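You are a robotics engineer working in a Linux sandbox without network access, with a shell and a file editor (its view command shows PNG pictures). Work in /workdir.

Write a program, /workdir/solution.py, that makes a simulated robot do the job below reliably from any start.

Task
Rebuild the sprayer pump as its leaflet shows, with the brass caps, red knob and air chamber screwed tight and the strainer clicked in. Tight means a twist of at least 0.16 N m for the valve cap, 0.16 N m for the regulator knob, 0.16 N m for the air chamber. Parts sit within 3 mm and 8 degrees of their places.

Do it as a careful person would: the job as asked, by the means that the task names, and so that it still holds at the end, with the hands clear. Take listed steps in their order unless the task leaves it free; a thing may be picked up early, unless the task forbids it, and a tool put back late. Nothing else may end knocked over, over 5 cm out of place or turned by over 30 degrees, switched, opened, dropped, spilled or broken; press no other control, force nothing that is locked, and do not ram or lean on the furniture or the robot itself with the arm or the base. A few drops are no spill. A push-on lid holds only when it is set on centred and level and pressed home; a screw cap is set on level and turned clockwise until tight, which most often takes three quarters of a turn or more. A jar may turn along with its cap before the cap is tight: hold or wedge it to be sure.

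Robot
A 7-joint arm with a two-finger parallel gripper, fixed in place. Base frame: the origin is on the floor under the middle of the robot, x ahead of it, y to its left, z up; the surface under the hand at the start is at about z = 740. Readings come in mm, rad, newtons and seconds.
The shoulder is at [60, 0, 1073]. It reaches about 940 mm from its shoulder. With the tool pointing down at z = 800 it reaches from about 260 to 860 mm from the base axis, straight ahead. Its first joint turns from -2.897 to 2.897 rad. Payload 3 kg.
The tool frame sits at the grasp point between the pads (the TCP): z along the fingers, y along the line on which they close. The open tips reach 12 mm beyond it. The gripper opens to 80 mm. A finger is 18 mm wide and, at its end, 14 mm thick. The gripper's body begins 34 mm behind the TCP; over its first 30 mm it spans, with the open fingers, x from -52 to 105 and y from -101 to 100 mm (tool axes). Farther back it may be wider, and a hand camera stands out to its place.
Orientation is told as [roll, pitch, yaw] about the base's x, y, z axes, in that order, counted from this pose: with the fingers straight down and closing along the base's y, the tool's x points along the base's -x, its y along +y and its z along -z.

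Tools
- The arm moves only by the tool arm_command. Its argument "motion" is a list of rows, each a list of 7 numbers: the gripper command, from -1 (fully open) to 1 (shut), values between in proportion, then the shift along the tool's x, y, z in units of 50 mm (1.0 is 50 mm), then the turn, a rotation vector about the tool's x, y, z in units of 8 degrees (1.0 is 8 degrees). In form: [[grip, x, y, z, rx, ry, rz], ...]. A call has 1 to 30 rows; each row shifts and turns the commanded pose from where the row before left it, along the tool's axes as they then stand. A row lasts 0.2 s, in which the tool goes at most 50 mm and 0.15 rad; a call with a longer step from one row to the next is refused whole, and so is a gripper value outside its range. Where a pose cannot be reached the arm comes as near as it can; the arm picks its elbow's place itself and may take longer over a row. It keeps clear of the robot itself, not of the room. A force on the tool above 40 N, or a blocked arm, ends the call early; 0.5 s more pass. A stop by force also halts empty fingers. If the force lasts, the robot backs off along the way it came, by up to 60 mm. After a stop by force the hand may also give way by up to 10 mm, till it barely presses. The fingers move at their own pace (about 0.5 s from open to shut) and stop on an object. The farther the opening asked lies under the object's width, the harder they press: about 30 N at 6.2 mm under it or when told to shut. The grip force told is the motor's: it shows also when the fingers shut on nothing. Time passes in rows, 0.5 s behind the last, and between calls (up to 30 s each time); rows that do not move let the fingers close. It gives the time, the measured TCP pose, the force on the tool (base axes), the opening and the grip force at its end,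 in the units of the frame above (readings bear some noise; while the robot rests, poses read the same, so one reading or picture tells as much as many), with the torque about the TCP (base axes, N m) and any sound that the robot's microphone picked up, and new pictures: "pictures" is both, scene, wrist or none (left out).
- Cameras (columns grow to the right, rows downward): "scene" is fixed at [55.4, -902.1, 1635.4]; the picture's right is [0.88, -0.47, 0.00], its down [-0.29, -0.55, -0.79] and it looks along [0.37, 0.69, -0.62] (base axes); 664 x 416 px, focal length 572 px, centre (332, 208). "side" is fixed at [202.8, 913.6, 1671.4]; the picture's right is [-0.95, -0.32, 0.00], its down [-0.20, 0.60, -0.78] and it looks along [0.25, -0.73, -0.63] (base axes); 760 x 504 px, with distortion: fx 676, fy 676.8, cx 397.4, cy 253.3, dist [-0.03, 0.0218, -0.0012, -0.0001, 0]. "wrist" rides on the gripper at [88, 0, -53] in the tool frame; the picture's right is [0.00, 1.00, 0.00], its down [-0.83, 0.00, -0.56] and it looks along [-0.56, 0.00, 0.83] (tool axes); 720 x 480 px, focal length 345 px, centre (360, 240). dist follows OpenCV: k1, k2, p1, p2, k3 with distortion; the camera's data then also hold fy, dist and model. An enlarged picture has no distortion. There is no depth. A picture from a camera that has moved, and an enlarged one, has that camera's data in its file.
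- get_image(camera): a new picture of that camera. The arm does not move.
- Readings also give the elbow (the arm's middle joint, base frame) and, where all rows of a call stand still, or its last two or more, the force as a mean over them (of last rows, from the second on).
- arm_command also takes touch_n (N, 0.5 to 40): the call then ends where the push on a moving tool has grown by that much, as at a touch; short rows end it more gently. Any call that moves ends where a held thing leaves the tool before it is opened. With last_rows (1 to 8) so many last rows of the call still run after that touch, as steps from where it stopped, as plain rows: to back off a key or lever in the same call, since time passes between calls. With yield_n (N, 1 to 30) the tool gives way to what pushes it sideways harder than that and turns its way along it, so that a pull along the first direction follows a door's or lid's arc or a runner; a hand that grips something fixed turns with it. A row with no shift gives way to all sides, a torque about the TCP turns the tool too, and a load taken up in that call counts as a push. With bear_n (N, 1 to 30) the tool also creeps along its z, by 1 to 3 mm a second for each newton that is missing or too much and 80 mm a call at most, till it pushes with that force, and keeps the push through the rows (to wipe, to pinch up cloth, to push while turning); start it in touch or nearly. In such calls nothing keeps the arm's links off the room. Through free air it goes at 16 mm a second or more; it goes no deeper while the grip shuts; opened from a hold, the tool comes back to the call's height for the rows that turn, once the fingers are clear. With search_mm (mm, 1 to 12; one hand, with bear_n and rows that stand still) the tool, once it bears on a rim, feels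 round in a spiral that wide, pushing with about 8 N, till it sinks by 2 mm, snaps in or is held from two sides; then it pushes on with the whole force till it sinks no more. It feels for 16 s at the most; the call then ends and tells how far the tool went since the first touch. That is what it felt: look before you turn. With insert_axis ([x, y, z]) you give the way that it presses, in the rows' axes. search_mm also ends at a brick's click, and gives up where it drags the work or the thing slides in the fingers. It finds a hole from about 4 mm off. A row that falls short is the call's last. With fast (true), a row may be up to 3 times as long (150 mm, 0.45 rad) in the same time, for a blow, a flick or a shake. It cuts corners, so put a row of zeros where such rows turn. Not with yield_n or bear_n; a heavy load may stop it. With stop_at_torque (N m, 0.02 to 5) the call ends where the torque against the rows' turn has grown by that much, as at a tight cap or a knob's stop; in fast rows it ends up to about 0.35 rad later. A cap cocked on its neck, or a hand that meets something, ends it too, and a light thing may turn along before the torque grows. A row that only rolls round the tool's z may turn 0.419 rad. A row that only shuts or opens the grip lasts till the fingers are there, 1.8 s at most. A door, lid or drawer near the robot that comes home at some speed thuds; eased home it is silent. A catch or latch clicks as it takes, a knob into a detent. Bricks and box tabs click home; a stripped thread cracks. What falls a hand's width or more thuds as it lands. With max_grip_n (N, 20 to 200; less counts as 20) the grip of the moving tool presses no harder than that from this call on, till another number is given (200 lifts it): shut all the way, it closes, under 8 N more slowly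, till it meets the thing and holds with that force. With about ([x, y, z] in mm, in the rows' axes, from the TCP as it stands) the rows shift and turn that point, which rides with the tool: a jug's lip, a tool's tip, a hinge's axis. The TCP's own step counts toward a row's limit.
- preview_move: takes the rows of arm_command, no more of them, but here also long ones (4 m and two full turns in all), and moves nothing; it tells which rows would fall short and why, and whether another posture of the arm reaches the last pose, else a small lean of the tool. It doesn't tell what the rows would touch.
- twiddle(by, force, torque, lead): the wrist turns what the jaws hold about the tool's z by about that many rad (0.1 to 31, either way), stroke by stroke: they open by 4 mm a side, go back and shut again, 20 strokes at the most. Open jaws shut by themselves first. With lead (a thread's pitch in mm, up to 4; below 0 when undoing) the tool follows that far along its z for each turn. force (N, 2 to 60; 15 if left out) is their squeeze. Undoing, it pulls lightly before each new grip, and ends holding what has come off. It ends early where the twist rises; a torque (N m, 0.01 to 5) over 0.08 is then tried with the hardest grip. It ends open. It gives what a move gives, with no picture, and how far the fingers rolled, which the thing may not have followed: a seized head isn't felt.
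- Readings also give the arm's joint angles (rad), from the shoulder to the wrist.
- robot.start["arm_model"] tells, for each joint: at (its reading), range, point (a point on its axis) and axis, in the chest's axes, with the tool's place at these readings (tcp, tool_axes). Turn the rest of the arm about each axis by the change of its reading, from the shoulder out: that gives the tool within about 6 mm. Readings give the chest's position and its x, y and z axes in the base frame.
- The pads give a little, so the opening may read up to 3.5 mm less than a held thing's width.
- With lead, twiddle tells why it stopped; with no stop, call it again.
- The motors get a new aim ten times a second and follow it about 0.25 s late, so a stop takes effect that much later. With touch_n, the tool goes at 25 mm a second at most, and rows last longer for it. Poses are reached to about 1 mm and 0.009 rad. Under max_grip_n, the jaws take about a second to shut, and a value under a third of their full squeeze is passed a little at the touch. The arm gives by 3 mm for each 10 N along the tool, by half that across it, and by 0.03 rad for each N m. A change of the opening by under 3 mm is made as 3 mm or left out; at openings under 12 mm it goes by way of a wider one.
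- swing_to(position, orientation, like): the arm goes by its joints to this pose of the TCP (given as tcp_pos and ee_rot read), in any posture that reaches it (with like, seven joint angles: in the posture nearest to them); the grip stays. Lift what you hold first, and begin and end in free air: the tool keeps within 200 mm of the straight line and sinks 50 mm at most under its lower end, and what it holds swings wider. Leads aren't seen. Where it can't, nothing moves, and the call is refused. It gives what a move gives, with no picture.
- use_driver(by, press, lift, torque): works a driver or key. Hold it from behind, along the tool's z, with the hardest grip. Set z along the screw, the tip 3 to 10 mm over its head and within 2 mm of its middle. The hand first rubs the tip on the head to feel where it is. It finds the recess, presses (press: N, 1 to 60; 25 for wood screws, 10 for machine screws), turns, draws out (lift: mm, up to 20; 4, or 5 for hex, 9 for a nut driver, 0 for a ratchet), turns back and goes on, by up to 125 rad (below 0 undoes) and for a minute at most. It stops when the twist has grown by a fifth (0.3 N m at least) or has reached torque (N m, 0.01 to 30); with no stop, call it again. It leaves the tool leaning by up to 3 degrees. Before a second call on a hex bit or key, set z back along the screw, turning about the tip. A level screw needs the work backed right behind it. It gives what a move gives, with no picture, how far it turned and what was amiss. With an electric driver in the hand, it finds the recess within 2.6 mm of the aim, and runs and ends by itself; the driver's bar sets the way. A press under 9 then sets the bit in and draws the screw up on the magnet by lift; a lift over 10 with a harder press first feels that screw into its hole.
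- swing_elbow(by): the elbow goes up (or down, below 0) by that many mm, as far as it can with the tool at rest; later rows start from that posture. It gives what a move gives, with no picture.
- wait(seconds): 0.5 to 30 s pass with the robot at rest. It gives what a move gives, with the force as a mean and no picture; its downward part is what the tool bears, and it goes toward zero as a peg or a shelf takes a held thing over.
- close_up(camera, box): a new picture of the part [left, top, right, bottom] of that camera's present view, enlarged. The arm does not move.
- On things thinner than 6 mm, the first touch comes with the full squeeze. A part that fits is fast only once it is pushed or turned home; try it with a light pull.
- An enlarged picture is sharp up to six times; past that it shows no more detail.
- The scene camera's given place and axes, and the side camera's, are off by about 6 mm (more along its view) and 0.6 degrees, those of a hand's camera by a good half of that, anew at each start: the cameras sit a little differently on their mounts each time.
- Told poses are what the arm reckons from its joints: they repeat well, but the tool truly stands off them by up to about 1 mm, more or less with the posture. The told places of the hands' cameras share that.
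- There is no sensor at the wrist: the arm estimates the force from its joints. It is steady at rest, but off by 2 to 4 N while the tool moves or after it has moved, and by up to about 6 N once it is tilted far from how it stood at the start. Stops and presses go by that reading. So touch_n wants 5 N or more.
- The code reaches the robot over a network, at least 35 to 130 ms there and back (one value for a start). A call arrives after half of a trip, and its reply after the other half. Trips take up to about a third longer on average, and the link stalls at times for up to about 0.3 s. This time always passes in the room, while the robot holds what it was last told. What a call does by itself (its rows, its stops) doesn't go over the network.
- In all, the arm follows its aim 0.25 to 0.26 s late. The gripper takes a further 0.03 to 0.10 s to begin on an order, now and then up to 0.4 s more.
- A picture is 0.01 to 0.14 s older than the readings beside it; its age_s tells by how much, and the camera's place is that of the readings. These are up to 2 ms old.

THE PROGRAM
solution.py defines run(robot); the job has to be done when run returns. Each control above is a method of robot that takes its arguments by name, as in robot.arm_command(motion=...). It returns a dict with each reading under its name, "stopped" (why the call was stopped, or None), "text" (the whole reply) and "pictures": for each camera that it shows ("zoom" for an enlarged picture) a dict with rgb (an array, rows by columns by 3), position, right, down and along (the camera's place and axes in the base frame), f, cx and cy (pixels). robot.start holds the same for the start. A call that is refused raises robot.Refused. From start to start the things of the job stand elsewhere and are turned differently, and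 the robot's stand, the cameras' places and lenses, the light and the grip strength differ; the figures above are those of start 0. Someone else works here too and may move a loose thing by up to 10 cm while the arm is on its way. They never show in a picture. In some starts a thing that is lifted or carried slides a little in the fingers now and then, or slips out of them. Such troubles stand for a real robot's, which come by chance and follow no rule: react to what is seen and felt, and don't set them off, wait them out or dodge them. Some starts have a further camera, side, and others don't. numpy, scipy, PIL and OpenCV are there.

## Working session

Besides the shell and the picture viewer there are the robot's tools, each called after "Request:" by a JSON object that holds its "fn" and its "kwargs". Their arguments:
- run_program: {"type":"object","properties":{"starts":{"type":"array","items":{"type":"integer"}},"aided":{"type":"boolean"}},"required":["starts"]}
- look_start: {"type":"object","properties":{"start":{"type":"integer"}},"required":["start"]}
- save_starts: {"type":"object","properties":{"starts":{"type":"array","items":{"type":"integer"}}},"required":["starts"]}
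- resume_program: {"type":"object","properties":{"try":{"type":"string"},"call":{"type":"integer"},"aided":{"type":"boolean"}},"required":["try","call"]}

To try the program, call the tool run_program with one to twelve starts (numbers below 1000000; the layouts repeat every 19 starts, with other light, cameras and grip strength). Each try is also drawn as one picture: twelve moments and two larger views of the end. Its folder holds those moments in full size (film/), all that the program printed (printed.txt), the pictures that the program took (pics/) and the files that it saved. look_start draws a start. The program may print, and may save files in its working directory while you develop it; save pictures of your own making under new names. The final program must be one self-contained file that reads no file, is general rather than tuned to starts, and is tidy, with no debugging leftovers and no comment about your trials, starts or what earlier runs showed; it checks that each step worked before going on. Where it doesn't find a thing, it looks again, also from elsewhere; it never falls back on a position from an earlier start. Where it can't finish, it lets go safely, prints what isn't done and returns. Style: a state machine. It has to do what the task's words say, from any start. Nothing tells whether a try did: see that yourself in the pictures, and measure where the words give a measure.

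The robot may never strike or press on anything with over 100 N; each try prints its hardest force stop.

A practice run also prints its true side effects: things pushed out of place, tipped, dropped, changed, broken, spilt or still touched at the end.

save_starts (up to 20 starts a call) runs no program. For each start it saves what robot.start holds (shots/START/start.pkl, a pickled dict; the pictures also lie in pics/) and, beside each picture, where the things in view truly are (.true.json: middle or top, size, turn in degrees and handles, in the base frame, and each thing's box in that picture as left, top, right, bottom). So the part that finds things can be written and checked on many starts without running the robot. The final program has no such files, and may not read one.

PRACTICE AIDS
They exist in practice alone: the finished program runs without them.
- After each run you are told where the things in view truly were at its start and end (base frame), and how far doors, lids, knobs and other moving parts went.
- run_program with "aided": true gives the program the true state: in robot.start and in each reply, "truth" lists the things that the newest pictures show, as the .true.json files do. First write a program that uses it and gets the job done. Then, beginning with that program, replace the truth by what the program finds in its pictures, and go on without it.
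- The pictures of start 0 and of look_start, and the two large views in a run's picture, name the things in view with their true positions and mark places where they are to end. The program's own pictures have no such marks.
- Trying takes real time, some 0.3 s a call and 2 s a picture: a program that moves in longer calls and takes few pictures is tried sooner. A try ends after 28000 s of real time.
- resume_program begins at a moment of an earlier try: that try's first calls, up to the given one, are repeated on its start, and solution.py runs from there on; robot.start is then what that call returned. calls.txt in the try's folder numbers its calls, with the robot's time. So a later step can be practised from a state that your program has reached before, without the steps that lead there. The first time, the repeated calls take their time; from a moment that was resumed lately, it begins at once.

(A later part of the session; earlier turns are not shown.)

Request:
{"fn": "run_program", "kwargs": {"starts": [101,102,103,104,105,106,107,108,109,110,111,112]}}

```text
start 101: the program ran to its end; ended at 1812 s after 988 calls; force stops 1, the hardest at 40 N; side effects: none; picture: runs/049_start101/film.png
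truly, at the start (base frame, mm): valve seat middle [466.0, -16.0, 744.0], turned 67.0 degrees; valve ball middle [607.0, 329.0, 748.0], turned -178.0 degrees; valve seat middle [773.0, 280.0, 744.0], turned -51.0 degrees; valve ball middle [527.0, 303.0, 748.0], turned -34.0 degrees; valve seat middle [708.0, 152.0, 744.0], turned -54.0 degrees; valve ball middle [820.0, 38.0, 748.0], turned 91.0 degrees; valve seat middle [497.0, 208.0, 744.0], turned 74.0 degrees; valve ball middle [800.0, -12.0, 748.0], turned 14.0 degrees; valve cage middle [526.0, -27.0, 751.0], turned -85.0 degrees; valve cage middle [787.0, 194.0, 751.0], turned 72.0 degrees; valve cage middle [630.0, 383.0, 751.0], turned 147.0 degrees; regulator plunger middle [746.0, -88.0, 754.0], turned 171.0 degrees; regulator spring middle [772.0, 89.0, 751.0], turned 73.0 degrees; sealing ring middle [680.0, -185.0, 757.0], turned -90.0 degrees; valve cap middle [740.0, -249.0, 751.0], turned -161.0 degrees; valve cap middle [691.0, -342.0, 751.0], turned 166.0 degrees
truly, at the end (base frame, mm): valve seat middle [630.0, -10.0, 766.0], turned 68.0 degrees; valve ball middle [630.0, -10.0, 776.0], turned 146.0 degrees; valve seat middle [630.0, -74.0, 766.0], turned -41.0 degrees; valve ball middle [630.0, 54.0, 776.0], turned -40.0 degrees; valve seat middle [698.0, 62.0, 766.0], turned -51.0 degrees; valve ball middle [698.0, 62.0, 776.0], turned 88.0 degrees; valve seat middle [630.0, 54.0, 766.0], turned 74.0 degrees; valve ball middle [630.0, -74.0, 776.0], turned 19.0 degrees; valve cage middle [630.0, -74.0, 782.0], turned -79.0 degrees; valve cage middle [630.0, 54.0, 782.0], turned 73.0 degrees; valve cage middle [630.0, -10.0, 782.0], turned 141.0 degrees; regulator plunger middle [699.0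, 61.0, 798.0], turned 162.0 degrees; regulator spring middle [699.0, 60.0, 805.0], turned 74.0 degrees; sealing ring middle [698.0, -10.0, 777.0], turned -84.0 degrees; valve cap middle [630.0, -74.0, 786.0], turned -179.0 degrees; valve cap middle [630.0, -10.0, 786.0], turned 167.0 degrees
insert: the valve cap does not go in

start 102: the program ran to its end; ended at 1898 s after 1005 calls; force stops 0; side effects: none; picture: runs/049_start102/film.png
truly, at the start (base frame, mm): valve seat middle [550.0, 258.0, 744.0], turned 143.0 degrees; valve ball middle [450.0, 373.0, 748.0], turned -177.0 degrees; valve seat middle [527.0, 318.0, 744.0], turned -115.0 degrees; valve ball middle [392.0, 791.0, 748.0], turned 3.0 degrees; valve seat middle [318.0, 543.0, 744.0], turned 101.0 degrees; valve ball middle [736.0, 445.0, 748.0], turned 49.0 degrees; valve seat middle [414.0, 706.0, 744.0], turned -43.0 degrees; valve ball middle [406.0, 754.0, 748.0], turned 26.0 degrees; valve cage middle [631.0, 529.0, 751.0], turned 25.0 degrees; valve cage middle [685.0, 484.0, 751.0], turned -69.0 degrees; valve cage middle [369.0, 405.0, 751.0], turned -179.0 degrees; regulator plunger middle [464.0, 438.0, 754.0], turned -118.0 degrees; regulator spring middle [472.0, 691.0, 751.0], turned 179.0 degrees; sealing ring middle [718.0, 315.0, 757.0], turned -45.0 degrees; valve cap middle [592.0, 152.0, 751.0], turned -139.0 degrees; valve cap middle [907.0, 220.0, 751.0], turned 135.0 degrees
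truly, at the end (base frame, mm): valve seat middle [513.0, 448.0, 766.0], turned 148.0 degrees; valve ball middle [513.0, 448.0, 776.0], turned 112.0 degrees; valve seat middle [559.0, 403.0, 766.0], turned -111.0 degrees; valve ball middle [556.0, 502.0, 776.0], turned 120.0 degrees; valve seat middle [604.0, 358.0, 766.0], turned 99.0 degrees; valve ball middle [559.0, 403.0, 776.0], turned 54.0 degrees; valve seat middle [556.0, 502.0, 766.0], turned -108.0 degrees; valve ball middle [604.0, 358.0, 776.0], turned 16.0 degrees; valve cage middle [559.0, 403.0, 782.0], turned 21.0 degrees; valve cage middle [605.0, 358.0, 782.0], turned -73.0 degrees; regulator plunger middle [556.0, 501.0, 798.0], turned -117.0 degrees; regulator spring middle [556.0, 501.0, 805.0], turned 157.0 degrees; sealing ring middle [606.0, 451.0, 777.0], turned -42.0 degrees; valve cap middle [513.0, 448.0, 786.0], turned -140.0 degrees; valve cap middle [604.0, 358.0, 786.0], turned 136.0 degrees; valve cap middle [559.0, 403.0, 786.0], turned 139.0 degrees

start 103: the program ran to its end; ended at 1728 s after 908 calls; force stops 1, the hardest at 40 N; side effects: none; picture: runs/049_start103/film.png
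truly, at the start (base frame, mm): valve seat middle [575.0, 302.0, 744.0], turned 104.0 degrees; valve ball middle [511.0, -45.0, 748.0], turned 85.0 degrees; valve seat middle [696.0, 333.0, 744.0], turned -82.0 degrees; valve ball middle [539.0, 23.0, 748.0], turned 8.0 degrees; valve seat middle [543.0, 85.0, 744.0], turned 33.0 degrees; valve ball middle [712.0, 227.0, 748.0], turned 95.0 degrees; valve seat middle [505.0, 314.0, 744.0], turned -68.0 degrees; valve ball middle [538.0, 130.0, 748.0], turned 11.0 degrees; valve cage middle [590.0, 181.0, 751.0], turned -85.0 degrees; valve cage middle [401.0, 241.0, 751.0], turned 20.0 degrees; valve cage middle [738.0, 150.0, 751.0], turned 20.0 degrees; regulator plunger middle [505.0, 215.0, 754.0], turned -74.0 degrees; regulator spring middle [874.0, 210.0, 751.0], turned -172.0 degrees; sealing ring middle [680.0, -235.0, 757.0], turned -90.0 degrees; valve cap middle [776.0, 81.0, 751.0], turned 49.0 degrees; valve cap middle [606.0, -289.0, 751.0], turned -112.0 degrees
truly, at the end (base frame, mm): valve seat middle [630.0, 4.0, 766.0], turned 106.0 degrees; valve ball middle [698.0, 12.0, 776.0], turned 62.0 degrees; valve seat middle [630.0, -60.0, 766.0], turned -105.0 degrees; valve ball middle [630.0, -60.0, 776.0], turned 3.0 degrees; valve seat middle [698.0, 12.0, 766.0], turned 42.0 degrees; valve ball middle [630.0, -124.0, 776.0], turned 100.0 degrees; valve seat middle [630.0, -124.0, 766.0], turned -57.0 degrees; valve ball middle [630.0, 4.0, 776.0], turned -3.0 degrees; valve cage middle [631.0, 4.0, 782.0], turned -93.0 degrees; valve cage middle [630.0, -124.0, 782.0], turned 12.0 degrees; valve cage middle [630.0, -60.0, 782.0], turned 12.0 degrees; regulator plunger middle [699.0,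 11.0, 798.0], turned -85.0 degrees; regulator spring middle [699.0, 11.0, 805.0], turned -175.0 degrees; sealing ring middle [699.0, -60.0, 777.0], turned -85.0 degrees; valve cap middle [630.0, 4.0, 786.0], turned 45.0 degrees; valve cap middle [630.0, -124.0, 786.0], turned -106.0 degrees
insert: the air chamber does not go in

start 104: the program ran to its end; ended at 1640 s after 908 calls; force stops 0; side effects: none; picture: runs/049_start104/film.png
truly, at the start (base frame, mm): valve seat middle [517.0, 47.0, 744.0], turned 36.0 degrees; valve ball middle [600.0, 219.0, 748.0], turned -32.0 degrees; valve seat middle [777.0, 178.0, 744.0], turned -72.0 degrees; valve ball middle [688.0, 200.0, 748.0], turned 124.0 degrees; valve seat middle [700.0, 185.0, 744.0], turned 165.0 degrees; valve ball middle [562.0, -101.0, 748.0], turned 1.0 degrees; valve seat middle [482.0, -120.0, 744.0], turned -73.0 degrees; valve ball middle [764.0, -12.0, 748.0], turned -3.0 degrees; valve cage middle [637.0, 281.0, 751.0], turned -172.0 degrees; valve cage middle [566.0, 50.0, 751.0], turned 14.0 degrees; valve cage middle [736.0, 113.0, 751.0], turned -85.0 degrees; regulator plunger middle [563.0, -34.0, 754.0], turned -175.0 degrees; regulator spring middle [711.0, 240.0, 751.0], turned -6.0 degrees; sealing ring middle [680.0, -285.0, 757.0], turned -90.0 degrees; valve cap middle [767.0, -191.0, 751.0], turned 101.0 degrees; valve cap middle [583.0, -276.0, 751.0], turned 117.0 degrees
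truly, at the end (base frame, mm): valve seat middle [630.0, -174.0, 766.0], turned 34.0 degrees; valve ball middle [697.0, -38.0, 776.0], turned -100.0 degrees; valve seat middle [630.0, -46.0, 766.0], turned -80.0 degrees; valve ball middle [630.0, -46.0, 776.0], turned 125.0 degrees; valve seat middle [697.0, -38.0, 766.0], turned 178.0 degrees; valve ball middle [630.0, -110.0, 776.0], turned -15.0 degrees; valve seat middle [630.0, -110.0, 766.0], turned -62.0 degrees; valve ball middle [630.0, -174.0, 776.0], turned -10.0 degrees; valve cage middle [630.0, -46.0, 782.0], turned -173.0 degrees; valve cage middle [630.0, -174.0, 782.0], turned 12.0 degrees; valve cage middle [630.0, -110.0, 782.0], turned -85.0 degrees; regulator plunger middle [699.0, -39.0, 798.0], turned -168.0 degrees; regulator spring middle [700.0, -39.0, 804.0], turned -9.0 degrees; sealing ring middle [699.0, -109.0, 777.0], turned -88.0 degrees; valve cap middle [630.0, -46.0, 786.0], turned 102.0 degrees; valve cap middle [630.0, -110.0, 786.0], turned 133.0 degrees
the valve cage seems to have been moved
the valve cage is not where it was
the sealing ring seems to have been moved

start 105: the program ran to its end; ended at 1749 s after 946 calls; force stops 1, the hardest at 40 N; side effects: none; picture: runs/049_start105/film.png
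truly, at the start (base frame, mm): valve seat middle [576.0, -104.0, 744.0], turned 134.0 degrees; valve ball middle [602.0, 264.0, 748.0], turned 155.0 degrees; valve seat middle [775.0, 399.0, 744.0], turned 8.0 degrees; valve ball middle [725.0, 399.0, 748.0], turned 130.0 degrees; valve seat middle [746.0, 29.0, 744.0], turned 107.0 degrees; valve ball middle [447.0, 100.0, 748.0], turned 162.0 degrees; valve seat middle [419.0, 221.0, 744.0], turned -169.0 degrees; valve ball middle [496.0, 229.0, 748.0], turned 174.0 degrees; valve cage middle [542.0, 361.0, 751.0], turned -151.0 degrees; valve cage middle [528.0, 167.0, 751.0], turned -71.0 degrees; valve cage middle [432.0, 296.0, 751.0], turned -74.0 degrees; regulator plunger middle [731.0, 315.0, 754.0], turned -87.0 degrees; regulator spring middle [489.0, 102.0, 751.0], turned 85.0 degrees; sealing ring middle [680.0, -135.0, 757.0], turned -90.0 degrees; valve cap middle [565.0, 54.0, 751.0], turned 172.0 degrees; valve cap middle [494.0, -70.0, 751.0], turned 98.0 degrees
truly, at the end (base frame, mm): valve seat middle [630.0, 40.0, 766.0], turned 134.0 degrees; valve ball middle [630.0, 104.0, 776.0], turned 147.0 degrees; valve seat middle [698.0, 113.0, 766.0], turned -1.0 degrees; valve ball middle [630.0, 40.0, 776.0], turned 135.0 degrees; valve seat middle [630.0, -24.0, 766.0], turned 112.0 degrees; valve ball middle [630.0, -24.0, 776.0], turned 31.0 degrees; valve seat middle [630.0, 104.0, 766.0], turned -175.0 degrees; valve ball middle [698.0, 113.0, 776.0], turned 161.0 degrees; valve cage middle [631.0, -24.0, 782.0], turned -150.0 degrees; valve cage middle [630.0, 104.0, 782.0], turned -70.0 degrees; valve cage middle [630.0, 40.0, 782.0], turned -79.0 degrees; regulator plunger middle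 [698.0, 111.0, 798.0], turned -95.0 degrees; regulator spring middle [697.0, 111.0, 805.0], turned 85.0 degrees; sealing ring middle [699.0, 40.0, 777.0], turned -84.0 degrees; valve cap middle [630.0, 104.0, 786.0], turned 178.0 degrees; valve cap middle [630.0, -24.0, 786.0], turned 75.0 degrees
insert: the part has slipped out of the fingers

start 106: the program ran to its end; ended at 1084 s after 598 calls; force stops 1, the hardest at 40 N; side effects: none; picture: runs/049_start106/film.png
truly, at the start (base frame, mm): valve seat middle [903.0, 147.0, 744.0], turned -120.0 degrees; valve ball middle [506.0, -162.0, 748.0], turned -151.0 degrees; valve seat middle [766.0, -244.0, 744.0], turned -132.0 degrees; valve ball middle [725.0, -84.0, 748.0], turned -117.0 degrees; valve seat middle [721.0, 182.0, 744.0], turned 31.0 degrees; valve ball middle [461.0, -73.0, 748.0], turned 160.0 degrees; valve seat middle [779.0, 88.0, 744.0], turned -112.0 degrees; valve ball middle [674.0, -48.0, 748.0], turned -90.0 degrees; valve cage middle [734.0, -4.0, 751.0], turned -24.0 degrees; valve cage middle [496.0, 128.0, 751.0], turned -52.0 degrees; valve cage middle [467.0, -121.0, 751.0], turned -31.0 degrees; regulator plunger middle [585.0, 160.0, 754.0], turned -144.0 degrees; regulator spring middle [709.0, 111.0, 751.0], turned 35.0 degrees; sealing ring middle [680.0, -385.0, 757.0], turned -90.0 degrees; valve cap middle [582.0, -482.0, 751.0], turned -118.0 degrees; valve cap middle [749.0, -493.0, 751.0], turned -143.0 degrees
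truly, at the end (base frame, mm): valve seat middle [698.0, -138.0, 766.0], turned -96.0 degrees; valve ball middle [630.0, -210.0, 776.0], turned -147.0 degrees; valve seat middle [630.0, -146.0, 766.0], turned -130.0 degrees; valve ball middle [630.0, -274.0, 776.0], turned -124.0 degrees; valve seat middle [630.0, -274.0, 766.0], turned 18.0 degrees; valve ball middle [630.0, -146.0, 776.0], turned 163.0 degrees; valve seat middle [630.0, -210.0, 766.0], turned -125.0 degrees; valve ball middle [698.0, -138.0, 776.0], turned -86.0 degrees; valve cage middle [630.0, -210.0, 782.0], turned -25.0 degrees; valve cage middle [630.0, -274.0, 782.0], turned -55.0 degrees; valve cage middle [630.0, -146.0, 782.0], turned -28.0 degrees; regulator plunger middle [585.0, 160.0, 754.0], turned -144.0 degrees; regulator spring middle [709.0, 111.0, 751.0], turned 35.0 degrees; sealing ring middle [680.0, -385.0, 757.0], turned -90.0 degrees; valve cap middle [630.0, -146.0, 786.0], turned -110.0 degrees; valve cap middle [844.0, -501.0, 751.0], turned -143.0 degrees
the valve cap seems to have been moved
the valve cap is not where it was
no valve cap seems within reach
no valve cap seems within reach
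no valve cap seems within reach
no valve cap seems within reach
no valve cap seems within reach
no valve cap seems within reach
no valve cap seems within reach
no valve cap seems within reach
no valve cap seems within reach
no valve cap seems within reach
no valve cap seems within reach
no valve cap seems within reach
no valve cap seems within reach
no valve cap seems within reach
no valve cap seems within reach
no valve cap seems within reach
not done: the valve cap at the valve 3 port
not done: the regulator plunger at the regulator port
not done: the regulator spring at the regulator port
not done: the regulator knob at the regulator port
not done: the strainer at the inlet port
not done: the sealing ring at the chamber port
not done: the air chamber at the chamber port

start 107: the program ran to its end; ended at 1603 s after 875 calls; force stops 0; side effects: none; picture: runs/049_start107/film.png
truly, at the start (base frame, mm): valve seat middle [584.0, 111.0, 744.0], turned 57.0 degrees; valve ball middle [597.0, 209.0, 748.0], turned 127.0 degrees; valve seat middle [594.0, 460.0, 744.0], turned 70.0 degrees; valve ball middle [492.0, 342.0, 748.0], turned -88.0 degrees; valve seat middle [578.0, 390.0, 744.0], turned 144.0 degrees; valve ball middle [539.0, 411.0, 748.0], turned 99.0 degrees; valve seat middle [642.0, 460.0, 744.0], turned 83.0 degrees; valve ball middle [495.0, 381.0, 748.0], turned -155.0 degrees; valve cage middle [580.0, 283.0, 751.0], turned -131.0 degrees; valve cage middle [778.0, 256.0, 751.0], turned -148.0 degrees; valve cage middle [760.0, 43.0, 751.0], turned 120.0 degrees; regulator plunger middle [776.0, 206.0, 754.0], turned -75.0 degrees; regulator spring middle [665.0, 213.0, 751.0], turned 15.0 degrees; sealing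 ring middle [680.0, -85.0, 757.0], turned -90.0 degrees; valve cap middle [669.0, -283.0, 751.0], turned -75.0 degrees; valve cap middle [525.0, 77.0, 751.0], turned -23.0 degrees
truly, at the end (base frame, mm): valve seat middle [698.0, 162.0, 766.0], turned 77.0 degrees; valve ball middle [698.0, 162.0, 776.0], turned 144.0 degrees; valve seat middle [630.0, 90.0, 766.0], turned 65.0 degrees; valve ball middle [630.0, 26.0, 776.0], turned -102.0 degrees; valve seat middle [630.0, 154.0, 766.0], turned 161.0 degrees; valve ball middle [630.0, 154.0, 776.0], turned 66.0 degrees; valve seat middle [630.0, 26.0, 766.0], turned 79.0 degrees; valve ball middle [630.0, 90.0, 776.0], turned -158.0 degrees; valve cage middle [630.0, 154.0, 782.0], turned -134.0 degrees; valve cage middle [630.0, 26.0, 782.0], turned -153.0 degrees; valve cage middle [630.0, 90.0, 782.0], turned 115.0 degrees; regulator plunger middle [698.0, 161.0, 798.0], turned -76.0 degrees; regulator spring middle [699.0, 161.0, 805.0], turned 11.0 degrees; sealing ring middle [698.0, 90.0, 777.0], turned -78.0 degrees; valve cap middle [630.0, 90.0, 786.0], turned -81.0 degrees; valve cap middle [630.0, 154.0, 786.0], turned -27.0 degrees

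start 108: the program ran to its end; ended at 1848 s after 973 calls; force stops 0; side effects: none; picture: runs/049_start108/film.png
truly, at the start (base frame, mm): valve seat middle [537.0, -218.0, 744.0], turned -120.0 degrees; valve ball middle [777.0, -370.0, 748.0], turned 141.0 degrees; valve seat middle [394.0, -409.0, 744.0], turned -113.0 degrees; valve ball middle [583.0, -127.0, 748.0], turned 42.0 degrees; valve seat middle [687.0, -368.0, 744.0], turned -95.0 degrees; valve ball middle [619.0, -490.0, 748.0], turned -168.0 degrees; valve seat middle [343.0, -248.0, 744.0], turned -180.0 degrees; valve ball middle [591.0, -387.0, 748.0], turned 104.0 degrees; valve cage middle [469.0, -610.0, 751.0], turned 104.0 degrees; valve cage middle [702.0, -153.0, 751.0], turned 167.0 degrees; valve cage middle [651.0, -449.0, 751.0], turned -7.0 degrees; regulator plunger middle [574.0, -503.0, 754.0], turned 128.0 degrees; regulator spring middle [715.0, -418.0, 751.0], turned 127.0 degrees; sealing ring middle [350.0, -612.0, 757.0], turned -135.0 degrees; valve cap middle [331.0, -357.0, 751.0], turned -178.0 degrees; valve cap middle [263.0, -490.0, 751.0], turned -95.0 degrees
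truly, at the end (base frame, mm): valve seat middle [537.0, -450.0, 766.0], turned -99.0 degrees; valve ball middle [537.0, -450.0, 776.0], turned 172.0 degrees; valve seat middle [393.0, -498.0, 766.0], turned -118.0 degrees; valve ball middle [484.0, -407.0, 776.0], turned 32.0 degrees; valve seat middle [484.0, -407.0, 766.0], turned -103.0 degrees; valve ball middle [438.0, -453.0, 776.0], turned -172.0 degrees; valve seat middle [438.0, -453.0, 766.0], turned -176.0 degrees; valve ball middle [393.0, -498.0, 776.0], turned 89.0 degrees; valve cage middle [393.0, -498.0, 782.0], turned 104.0 degrees; valve cage middle [439.0, -453.0, 782.0], turned 160.0 degrees; valve cage middle [484.0, -408.0, 782.0], turned -14.0 degrees; regulator plunger middle [538.0, -449.0, 798.0], turned 127.0 degrees; regulator spring middle [538.0, -448.0, 805.0], turned 126.0 degrees; sealing ring middle [486.0, -501.0, 777.0], turned -130.0 degrees; valve cap middle [484.0, -407.0, 786.0], turned -177.0 degrees; valve cap middle [438.0, -453.0, 786.0], turned -104.0 degrees
the valve seat seems to have been moved
the valve seat is not where it was
the strainer is not where it was
the strainer is not where it was

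start 109: the program ran to its end; ended at 1765 s after 967 calls; force stops 0; side effects: none; picture: runs/049_start109/film.png
truly, at the start (base frame, mm): valve seat middle [702.0, 326.0, 744.0], turned 23.0 degrees; valve ball middle [752.0, 413.0, 748.0], turned -99.0 degrees; valve seat middle [511.0, 198.0, 744.0], turned 79.0 degrees; valve ball middle [579.0, 96.0, 748.0], turned -35.0 degrees; valve seat middle [847.0, 316.0, 744.0], turned 66.0 degrees; valve ball middle [507.0, 379.0, 748.0], turned -69.0 degrees; valve seat middle [474.0, 439.0, 744.0], turned 154.0 degrees; valve ball middle [786.0, -14.0, 748.0], turned -166.0 degrees; valve cage middle [756.0, 308.0, 751.0], turned -124.0 degrees; valve cage middle [805.0, 349.0, 751.0], turned -93.0 degrees; valve cage middle [557.0, 172.0, 751.0], turned 179.0 degrees; regulator plunger middle [514.0, 9.0, 754.0], turned -58.0 degrees; regulator spring middle [754.0, 99.0, 751.0], turned 86.0 degrees; sealing ring middle [680.0, -135.0, 757.0], turned -90.0 degrees; valve cap middle [744.0, 190.0, 751.0], turned -176.0 degrees; valve cap middle [624.0, -286.0, 751.0], turned -57.0 degrees
truly, at the end (base frame, mm): valve seat middle [630.0, 104.0, 766.0], turned 16.0 degrees; valve ball middle [698.0, 112.0, 776.0], turned -121.0 degrees; valve seat middle [630.0, 40.0, 766.0], turned 79.0 degrees; valve ball middle [630.0, -24.0, 776.0], turned -23.0 degrees; valve seat middle [698.0, 112.0, 766.0], turned 66.0 degrees; valve ball middle [630.0, 104.0, 776.0], turned -70.0 degrees; valve seat middle [630.0, -24.0, 766.0], turned 151.0 degrees; valve ball middle [630.0, 40.0, 776.0], turned -158.0 degrees; valve cage middle [630.0, 104.0, 782.0], turned -128.0 degrees; valve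 cage middle [630.0, -24.0, 782.0], turned -110.0 degrees; valve cage middle [630.0, 40.0, 782.0], turned 174.0 degrees; regulator plunger middle [699.0, 112.0, 798.0], turned -59.0 degrees; regulator spring middle [699.0, 111.0, 805.0], turned 89.0 degrees; sealing ring middle [698.0, 41.0, 777.0], turned -83.0 degrees; valve cap middle [630.0, 104.0, 786.0], turned 179.0 degrees; valve cap middle [630.0, -24.0, 786.0], turned -62.0 degrees

start 110: the program ran to its end; ended at 1626 s after 869 calls; force stops 0; side effects: none; picture: runs/049_start110/film.png
truly, at the start (base frame, mm): valve seat middle [621.0, -277.0, 744.0], turned -56.0 degrees; valve ball middle [552.0, 115.0, 748.0], turned 169.0 degrees; valve seat middle [512.0, 161.0, 744.0], turned -114.0 degrees; valve ball middle [742.0, 57.0, 748.0], turned -86.0 degrees; valve seat middle [737.0, 211.0, 744.0], turned -71.0 degrees; valve ball middle [596.0, 200.0, 748.0], turned 60.0 degrees; valve seat middle [538.0, 314.0, 744.0], turned 32.0 degrees; valve ball middle [820.0, -50.0, 748.0], turned -114.0 degrees; valve cage middle [587.0, 251.0, 751.0], turned -132.0 degrees; valve cage middle [407.0, 137.0, 751.0], turned 88.0 degrees; valve cage middle [535.0, -24.0, 751.0], turned -25.0 degrees; regulator plunger middle [557.0, 96.0, 754.0], turned 56.0 degrees; regulator spring middle [716.0, 331.0, 751.0], turned -144.0 degrees; sealing ring middle [680.0, -235.0, 757.0], turned -90.0 degrees; valve cap middle [504.0, -131.0, 751.0], turned -163.0 degrees; valve cap middle [784.0, -293.0, 751.0], turned 12.0 degrees
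truly, at the end (base frame, mm): valve seat middle [698.0, 12.0, 766.0], turned -59.0 degrees; valve ball middle [630.0, -60.0, 776.0], turned 167.0 degrees; valve seat middle [630.0, -60.0, 766.0], turned -120.0 degrees; valve ball middle [630.0, -124.0, 776.0], turned -109.0 degrees; valve seat middle [630.0, 4.0, 766.0], turned -77.0 degrees; valve ball middle [630.0, 4.0, 776.0], turned 55.0 degrees; valve seat middle [630.0, -124.0, 766.0], turned 28.0 degrees; valve ball middle [698.0, 12.0, 776.0], turned 23.0 degrees; valve cage middle [630.0, 4.0, 782.0], turned -137.0 degrees; valve cage middle [630.0, -124.0, 782.0], turned 84.0 degrees; valve cage middle [630.0, -60.0, 782.0], turned -28.0 degrees; regulator plunger middle [698.0, 11.0, 798.0], turned 57.0 degrees; regulator spring middle [698.0, 10.0, 805.0], turned -149.0 degrees; sealing ring middle [698.0, -59.0, 777.0], turned -86.0 degrees; valve cap middle [630.0, 4.0, 786.0], turned -152.0 degrees; valve cap middle [630.0, -124.0, 786.0], turned 4.0 degrees

start 111: the program ran to its end; ended at 1791 s after 935 calls; force stops 0; side effects: none; picture: runs/049_start111/film.png
truly, at the start (base frame, mm): valve seat middle [691.0, 161.0, 744.0], turned -30.0 degrees; valve ball middle [515.0, 209.0, 748.0], turned 28.0 degrees; valve seat middle [762.0, 145.0, 744.0], turned -149.0 degrees; valve ball middle [745.0, 56.0, 748.0], turned -62.0 degrees; valve seat middle [563.0, 9.0, 744.0], turned 148.0 degrees; valve ball middle [535.0, 164.0, 748.0], turned -123.0 degrees; valve seat middle [706.0, 259.0, 744.0], turned -69.0 degrees; valve ball middle [605.0, 162.0, 748.0], turned -170.0 degrees; valve cage middle [772.0, 266.0, 751.0], turned -172.0 degrees; valve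 cage middle [746.0, 317.0, 751.0], turned 171.0 degrees; valve cage middle [765.0, 201.0, 751.0], turned -66.0 degrees; regulator plunger middle [797.0, 52.0, 754.0], turned 81.0 degrees; regulator spring middle [442.0, 219.0, 751.0], turned -109.0 degrees; sealing ring middle [680.0, -235.0, 757.0], turned -90.0 degrees; valve cap middle [508.0, -8.0, 751.0], turned 21.0 degrees; valve cap middle [577.0, -200.0, 751.0], turned -115.0 degrees
truly, at the end (base frame, mm): valve seat middle [630.0, 4.0, 766.0], turned -8.0 degrees; valve ball middle [630.0, -60.0, 776.0], turned -4.0 degrees; valve seat middle [630.0, -124.0, 766.0], turned -145.0 degrees; valve ball middle [698.0, 12.0, 776.0], turned -47.0 degrees; valve seat middle [698.0, 12.0, 766.0], turned 144.0 degrees; valve ball middle [630.0, 4.0, 776.0], turned -109.0 degrees; valve seat middle [630.0, -60.0, 766.0], turned -70.0 degrees; valve ball middle [630.0, -124.0, 776.0], turned 117.0 degrees; valve cage middle [631.0, -60.0, 782.0], turned -178.0 degrees; valve cage middle [630.0, -124.0, 782.0], turned 165.0 degrees; valve cage middle [630.0, 4.0, 782.0], turned -72.0 degrees; regulator plunger middle [698.0, 13.0, 798.0], turned 92.0 degrees; regulator spring middle [697.0, 13.0, 805.0], turned -109.0 degrees; sealing ring middle [698.0, -60.0, 777.0], turned -85.0 degrees; valve cap middle [630.0, 4.0, 786.0], turned 20.0 degrees; valve cap middle [630.0, -60.0, 786.0], turned -87.0 degrees
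the valve seat seems to have been moved
the valve seat is not where it was
put_down: the part has slipped out of the fingers

start 112: the program ran to its end; ended at 1679 s after 831 calls; force stops 13, the hardest at 60 N; side effects: pump knob is still touched; picture: runs/049_start112/film.png
truly, at the start (base frame, mm): valve seat middle [536.0, 213.0, 744.0], turned 10.0 degrees; valve ball middle [779.0, 206.0, 748.0], turned 66.0 degrees; valve seat middle [565.0, -114.0, 744.0], turned -72.0 degrees; valve ball middle [563.0, 284.0, 748.0], turned 114.0 degrees; valve seat middle [709.0, 223.0, 744.0], turned -167.0 degrees; valve ball middle [569.0, -208.0, 748.0], turned 158.0 degrees; valve seat middle [532.0, -14.0, 744.0], turned 84.0 degrees; valve ball middle [826.0, 362.0, 748.0], turned 98.0 degrees; valve cage middle [642.0, 375.0, 751.0], turned 38.0 degrees; valve cage middle [776.0, 92.0, 751.0], turned -4.0 degrees; valve cage middle [428.0, 55.0, 751.0], turned -47.0 degrees; regulator plunger middle [755.0, -155.0, 754.0], turned -29.0 degrees; regulator spring middle [733.0, 287.0, 751.0], turned 95.0 degrees; sealing ring middle [680.0, -185.0, 757.0], turned -90.0 degrees; valve cap middle [785.0, -354.0, 751.0], turned -75.0 degrees; valve cap middle [572.0, -353.0, 751.0], turned -93.0 degrees
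truly, at the end (base frame, mm): valve seat middle [630.0, -10.0, 766.0], turned -4.0 degrees; valve ball middle [630.0, -74.0, 776.0], turned 61.0 degrees; valve seat middle [698.0, 62.0, 766.0], turned -74.0 degrees; valve ball middle [630.0, -10.0, 776.0], turned 110.0 degrees; valve seat middle [630.0, 54.0, 766.0], turned -168.0 degrees; valve ball middle [630.0, 54.0, 776.0], turned 155.0 degrees; valve seat middle [630.0, -74.0, 766.0], turned 88.0 degrees; valve ball middle [698.0, 62.0, 776.0], turned 115.0 degrees; valve cage middle [629.0, 54.0, 782.0], turned 31.0 degrees; valve cage middle [630.0, -10.0, 782.0], turned -12.0 degrees; valve cage middle [630.0, -74.0, 782.0], turned -53.0 degrees; regulator plunger middle [698.0, 61.0, 798.0], turned -22.0 degrees; regulator spring middle [697.0, 60.0, 805.0], turned 88.0 degrees; sealing ring middle [680.0, -185.0, 757.0], turned -90.0 degrees; valve cap middle [630.0, -74.0, 786.0], turned -74.0 degrees; valve cap middle [630.0, 54.0, 786.0], turned -91.0 degrees
screw: stopped in row 4: the force on the tool passed its limit at 58 N (the readings are from after the stop); the commanded pose is now the measured one
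recover: stopped in row 3: the force on the tool passed its limit at 48 N (the readings are from after the stop); the commanded pose is now the measured one
recover: stopped in row 3: the force on the tool passed its limit at 47 N (the readings are from after the stop); the commanded pose is now the measured one
the regulator knob is not home
the regulator knob is not where it was
choose: no regulator knob is in sight
the regulator knob is not home
take_off: stopped in row 3: the force on the tool passed its limit at 58 N (the readings are from after the stop); the commanded pose is now the measured one
recover: stopped in row 3: the force on the tool passed its limit at 56 N (the readings are from after the stop); the commanded pose is now the measured one
recover: stopped in row 3: the force on the tool passed its limit at 59 N (the readings are from after the stop); the commanded pose is now the measured one
recover: stopped in row 3: the force on the tool passed its limit at 60 N (the readings are from after the stop); the commanded pose is now the measured one
recover: stopped in row 3: the force on the tool passed its limit at 52 N (the readings are from after the stop); the commanded pose is now the measured one
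recover: stopped in row 3: the force on the tool passed its limit at 60 N (the readings are from after the stop); the commanded pose is now the measured one
recover: stopped in row 3: the force on the tool passed its limit at 59 N (the readings are from after the stop); the commanded pose is now the measured one
recover: stopped in row 3: the force on the tool passed its limit at 60 N (the readings are from after the stop); the commanded pose is now the measured one
recover: stopped in row 3: the force on the tool passed its limit at 60 N (the readings are from after the stop); the commanded pose is now the measured one
leave: stopped in row 3: the force on the tool passed its limit at 52 N (the readings are from after the stop); the commanded pose is now the measured one
not done: the regulator knob at the regulator port
not done: the strainer at the inlet port
not done: the sealing ring at the chamber port
not done: the air chamber at the chamber port
```

```bash
cd /workdir; ls runs/049_start112; head -3 runs/049_start112/calls.txt | cut -c1-400; grep -n "passed its limit" runs/049_start112/calls.txt | head -3 | cut -c1-200; cat src/20_arm.py
```

```text
calls.txt
film
film.png
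pics
printed.txt
solution.py
1 0.8 s arm_command
2 1.6 s swing_to
3 8.3 s arm_command

# ------------------------------------------------------------------------------------- the arm

# Balls that fill the forearm: the share of the way from wrist to elbow, and how far they stand out to its left.
FOREARM = ((0.0, -12.0), (0.0, 35.0), (0.0, 75.0), (0.15, 0.0), (0.15, 65.0), (0.3, 50.0), (0.45, 20.0), (0.6, 0.0),
           (0.8, 0.0))
BOWL = np.vstack([circle(int(26 * np.cos(angle))) * np.cos(angle) - UP * np.sin(angle)
                  for angle in np.arange(0.0, 1.5, 0.24)])      # the lower half of a unit ball


class Kinematics:
    """Works out postures from the arm's model, with the elbow up."""

    def __init__(self, start):
        model, chest = start["arm_model"], np.array(start["chest position"], float)
        axes = np.array(start["chest axes"], float)
        self.at, self.limits = np.array(model["at"]), np.array(model["range"]) + (0.06, -0.06)
        self.limits[2:5] = (-1.0, 1.0), (0.62, self.limits[3, 1]), (-1.4, 1.4)  # elbow up and bent, wrist not flipped
        self.points, self.axes = chest + np.array(model["point"]) @ axes, np.array(model["axis"]) @ axes
        self.tcp, self.tool = chest + np.array(model["tcp"]) @ axes, (np.array(model["tool_axes"]) @ axes).T

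    def forward(self, joints):
        """The joints' points and axes, the TCP and the tool's axes."""
        turns = Rotation.from_rotvec(self.axes * (joints - self.at)[:, None]).as_matrix()
        turn, shift, points, axes = np.eye(3), np.zeros(3), [], []
        for point, axis, own in zip(self.points, self.axes, turns):
            points.append(turn @ point + shift)
            axes.append(turn @ axis)
            turn = turn @ own
            shift = points[-1] - turn @ point
        return np.array(points), np.array(axes), turn @ self.tcp + shift, turn @ self.tool

    def out_of_range(self, pose):
        """A quick test for poses beyond the stretched arm, or so near that the folded one could not rise from them."""
        along = tool_axes(*pose[3:])[:, 2]
        span = pose[:3] - 207.0 * along - self.points[0]
        return (np.hypot(span @ along, np.linalg.norm(np.cross(span, along)) - 88.0) > 716.5
                or np.hypot(*span[:2]) + 88.0 * along[2] < 235.0)

    def solve(self, pose, joints=None):
        """The joint angles for a pose, starting from given ones; None if it is out of reach."""
        if joints is None:
            nearer = pose[:3] - 0.25 * apart(pose, self.points[0]) * level(bearing(pose)) + UP * 60.0
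            level_tool = make_pose(nearer, pose[3])
            joints = np.array([bearing(pose), 0.3, 0.0, 2.0, 0.0, 0.85, bearing(pose) - pose[3]])
            for share in (0.0, 0.5):
                joints = self.approach(level_tool + share * (pose - level_tool), joints, 5)[0]
        joints, reached = self.approach(pose, joints, 30)
        return joints if reached else None

    def reaches_past(self, pose, by):
        """Whether a pose is within reach with some millimetres to spare."""
        return self.solve(pose + (*level(bearing(pose)) * by, 0.0, 0.0)) is not None

    def rises_from(self, pose):
        """Whether the tool can go straight up from a pose, as far as it must to travel."""
        return all(self.solve(raised(pose, by)) is not None for by in (45.0, 90.0))

    def approach(self, pose, joints, rounds):
        goal = tool_axes(*pose[3:])
        for _ in range(rounds):
            points, axes, tcp, tool = self.forward(joints)
            miss = np.r_[(pose[:3] - tcp) / 300.0, Rotation.from_matrix(goal @ tool.T).as_rotvec()]
            if np.linalg.norm(miss) < 0.002:
                return joints, True
            at_limit = np.min(abs(joints[:, None] - self.limits), axis=1) < 1e-6
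            ease = np.where(at_limit, 0.2, 1.0) * (1, 1, 0.3, 1, 1, 1, 1)
            slopes = np.hstack([np.cross(axes, tcp - points) / 300.0, axes]).T * ease
            step = slopes.T @ np.linalg.solve(slopes @ slopes.T + 1e-4 * np.eye(6), miss) * ease
            joints = np.clip(joints + step / max(1.0, abs(step).max() / 0.35), *self.limits.T)
        return joints, False

    def links(self, joints):
        """Points on the underside of the forearm and the wrist."""
        points, axes, _, _ = self.forward(joints)
        elbow, wrist, head = points[3], points[5], points[6] - axes[6] * ((points[6] - points[5]) @ axes[6])
        middles = [(wrist + (elbow - wrist) * share + axes[5] * aside, 60.0) for share, aside in FOREARM]
        middles += [(head + axes[6] * along, 52.0) for along in (-15.0, 30.0, 70.0)]
        return np.vstack([middle + radius * BOWL for middle, radius in middles])


class Arm:
    """Absolute moves on top of the robot's relative rows.

    aim is the commanded pose, width the commanded opening and span the width of a firmly held part.
    """

    def __init__(self, robot):
        self.robot, self.heard = robot, ""
        self.read(robot.start)
        self.take_stock()
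        self.width, self.span = self.opening, None

    def read(self, reply):
        self.reply = reply
        self.pos = np.array(reply["tcp_pos"], float)
        self.axes = Rotation.from_euler("xyz", reply["ee_rot"]).as_matrix() @ tool_axes(0.0)
        self.joints = np.array(reply["joint angles"], float)
        self.opening = reply["opening"]
        self.force = np.array(reply.get("mean force", reply["wrist_force"]), float)
        self.heard += str(reply.get("heard", ""))
        return reply

    def take_stock(self):
        """Takes the measured pose for the commanded one, after a call that ended who knows where."""
        near = bearing(self.pos) - self.joints[6]
        yaw = near + wrap(np.arctan2(-self.axes[0, 1], self.axes[1, 1]) - near)
        self.aim = make_pose(self.pos, yaw, np.arctan2(self.axes[2, 0], -self.axes[2, 2]))

    def anchor(self, joints=None):
        """Sets the robot's commanded pose to the one counted here, in a given posture. Only in free air."""
        joints = self.joints if joints is None else joints
        self.read(self.robot.swing_to(position=self.aim[:3].tolist(), like=joints.tolist(),
                                      orientation=[0.0, float(self.aim[4]), float(wrap(self.aim[3]))]))

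    def row(self, shift=(0.0, 0.0, 0.0), turn=(0.0, 0.0, 0.0)):
        grip = np.clip(1.0 - self.width / 40.0, -1.0, 1.0)
        return [float(v) for v in (grip, *np.divide(shift, 50.0), *np.divide(turn, np.radians(8.0)))]

    def rows_through(self, poses, step):
        rows, last = [], self.aim
        for pose in poses:
            change = pose - last
            count = int(np.ceil(max(np.linalg.norm(change[:3]) / step, np.hypot(*change[3:]) / 0.14, 1e-6)))
            for i in range(count):
                a, b = last + change * i / count, last + change * (i + 1) / count
                axes = tool_axes(*a[3:])
                turn = Rotation.from_matrix(axes.T @ tool_axes(*b[3:])).as_rotvec()
                rows.append(self.row(axes.T @ (b - a)[:3], turn))
            last = pose
        return rows

    def send(self, rows, **options):
        """Runs rows; gives the reason why they were cut short, if they were."""
        for i in range(0, len(rows), 30):
            stopped = self.read(self.robot.arm_command(motion=rows[i:i + 30], **options))["stopped"]
            if self.span is not None and not self.holding():
                raise Trouble("the part has slipped out of the fingers")
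            if "out of reach" in self.reply["text"]:
                raise Trouble("the arm fell short of its goal")
            if stopped:
                return stopped
        return None

    def follow(self, *poses, step=45.0, rest=0):
        """Goes through free air by way of poses, then rests for some rows."""
        stopped = self.send(self.rows_through(poses, step) + [self.row()] * rest)
        self.aim = poses[-1].copy()
        if stopped:
            raise Trouble(stopped)

    def rise(self, by, step=10.0, rest=0):
        self.follow(raised(self.aim, by), step=step, rest=rest)

    def lower(self, z, touch, step):
        """Goes straight down till the TCP is at a height; tells whether a touch of so many newtons came first."""
        goal = raised(self.aim, z - self.pos[2])
        touched = self.send(self.rows_through([goal], step), touch_n=touch) is not None
        self.aim = raised(goal, self.pos[2] - goal[2]) if touched else goal
        return touched

    def push(self, by, rest):
        """Presses on downward by some millimetres, unless a jolt cuts that short."""
        goal = raised(self.aim, -by)
        jolted = self.send(self.rows_through([goal], by + 1.0) + [self.row()] * rest)
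        self.aim = raised(goal, self.pos[2] - goal[2]) if jolted else goal

    def land(self, z, touch=9.0):
        """Goes slowly down to a height, or onto what lies in the way; gives the height reached."""
        self.push(1.5 if self.lower(z, touch, 1.5) else 0.0, rest=1)
        return self.pos[2]

    def ease_off(self):
        """Stops pressing down."""
        if self.aim[2] < self.pos[2] - 0.5:
            self.rise(self.pos[2] - self.aim[2], step=3.0)

    def settle(self, pos, within=0.3):
        """Nudges the tool, against the joints' friction, till it stands at pos."""
        for _ in range(4):
            miss = pos - self.pos
            if np.linalg.norm(miss * (1.0, 1.0, 0.5)) < within:
                break
            self.follow(self.aim + (*miss * 0.8, 0.0, 0.0), rest=1)

    def feel_for_hole(self, push, radius):
        """Bears down and feels round for the way in."""
        self.send([self.row()] * 3, bear_n=push, search_mm=radius)
        self.take_stock()

    def twiddle(self, **how):
        """Turns what stands between the fingers; gives the reason why it stopped, if it did."""
        stopped = self.read(self.robot.twiddle(**how))["stopped"]
        self.take_stock()
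        self.width = self.opening
        return stopped

    def roll_to(self, angle):
        """Turns the hand about its own axis till the last joint stands at an angle."""
        turn = angle - self.joints[6]
        count = int(abs(turn) / 0.3) + 1
        stopped = self.send([self.row(turn=(0.0, 0.0, turn / count))] * count + [self.row()])
        self.take_stock()
        if stopped:
            raise Trouble(stopped)

    def feel_twist(self, least):
        """Grips hard and turns clockwise by small steps; tells whether the thing bears that twist."""
        self.width = 0.0
        self.send([self.row()] * 3)
        idle, twist = self.reply["ft_torque"][2], 0.0
        for _ in range(6):
            stopped = self.send([self.row(turn=(0.0, 0.0, 0.01)), self.row(), self.row()])
            twist = self.reply["ft_torque"][2] - idle
            if stopped or twist >= least:
                break
        self.take_stock()
        return twist >= least

    def open(self, width):
        self.width, self.span = min(width, 80.0), None
        self.send([self.row()])

    def close(self, span):
        """Shuts the fingers firmly on a thing of that width; tells whether they hold such a thing."""
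        self.width = span - 7.0
        self.send([self.row()] * 2)
        self.span = span if span - 4.0 < self.opening < span + 2.0 else None
        return self.span is not None

    def seize(self):
        """Shuts the fingers slowly on a thing of any width; tells whether it comes along under a light pull."""
        self.width = 0.0
        jolted = self.send([self.row()] * 4, max_grip_n=20.0)
        self.width = self.opening if jolted else 0.0
        self.send([self.row()], max_grip_n=200.0)
        self.take_stock()
        self.span = 6.0 if self.opening > 3.0 and not jolted else None
        return self.span is not None and not self.lower(self.pos[2] + 20.0, 14.0, 3.0)

    def holding(self):
        return self.span is not None and self.opening > self.span - 4.0
```

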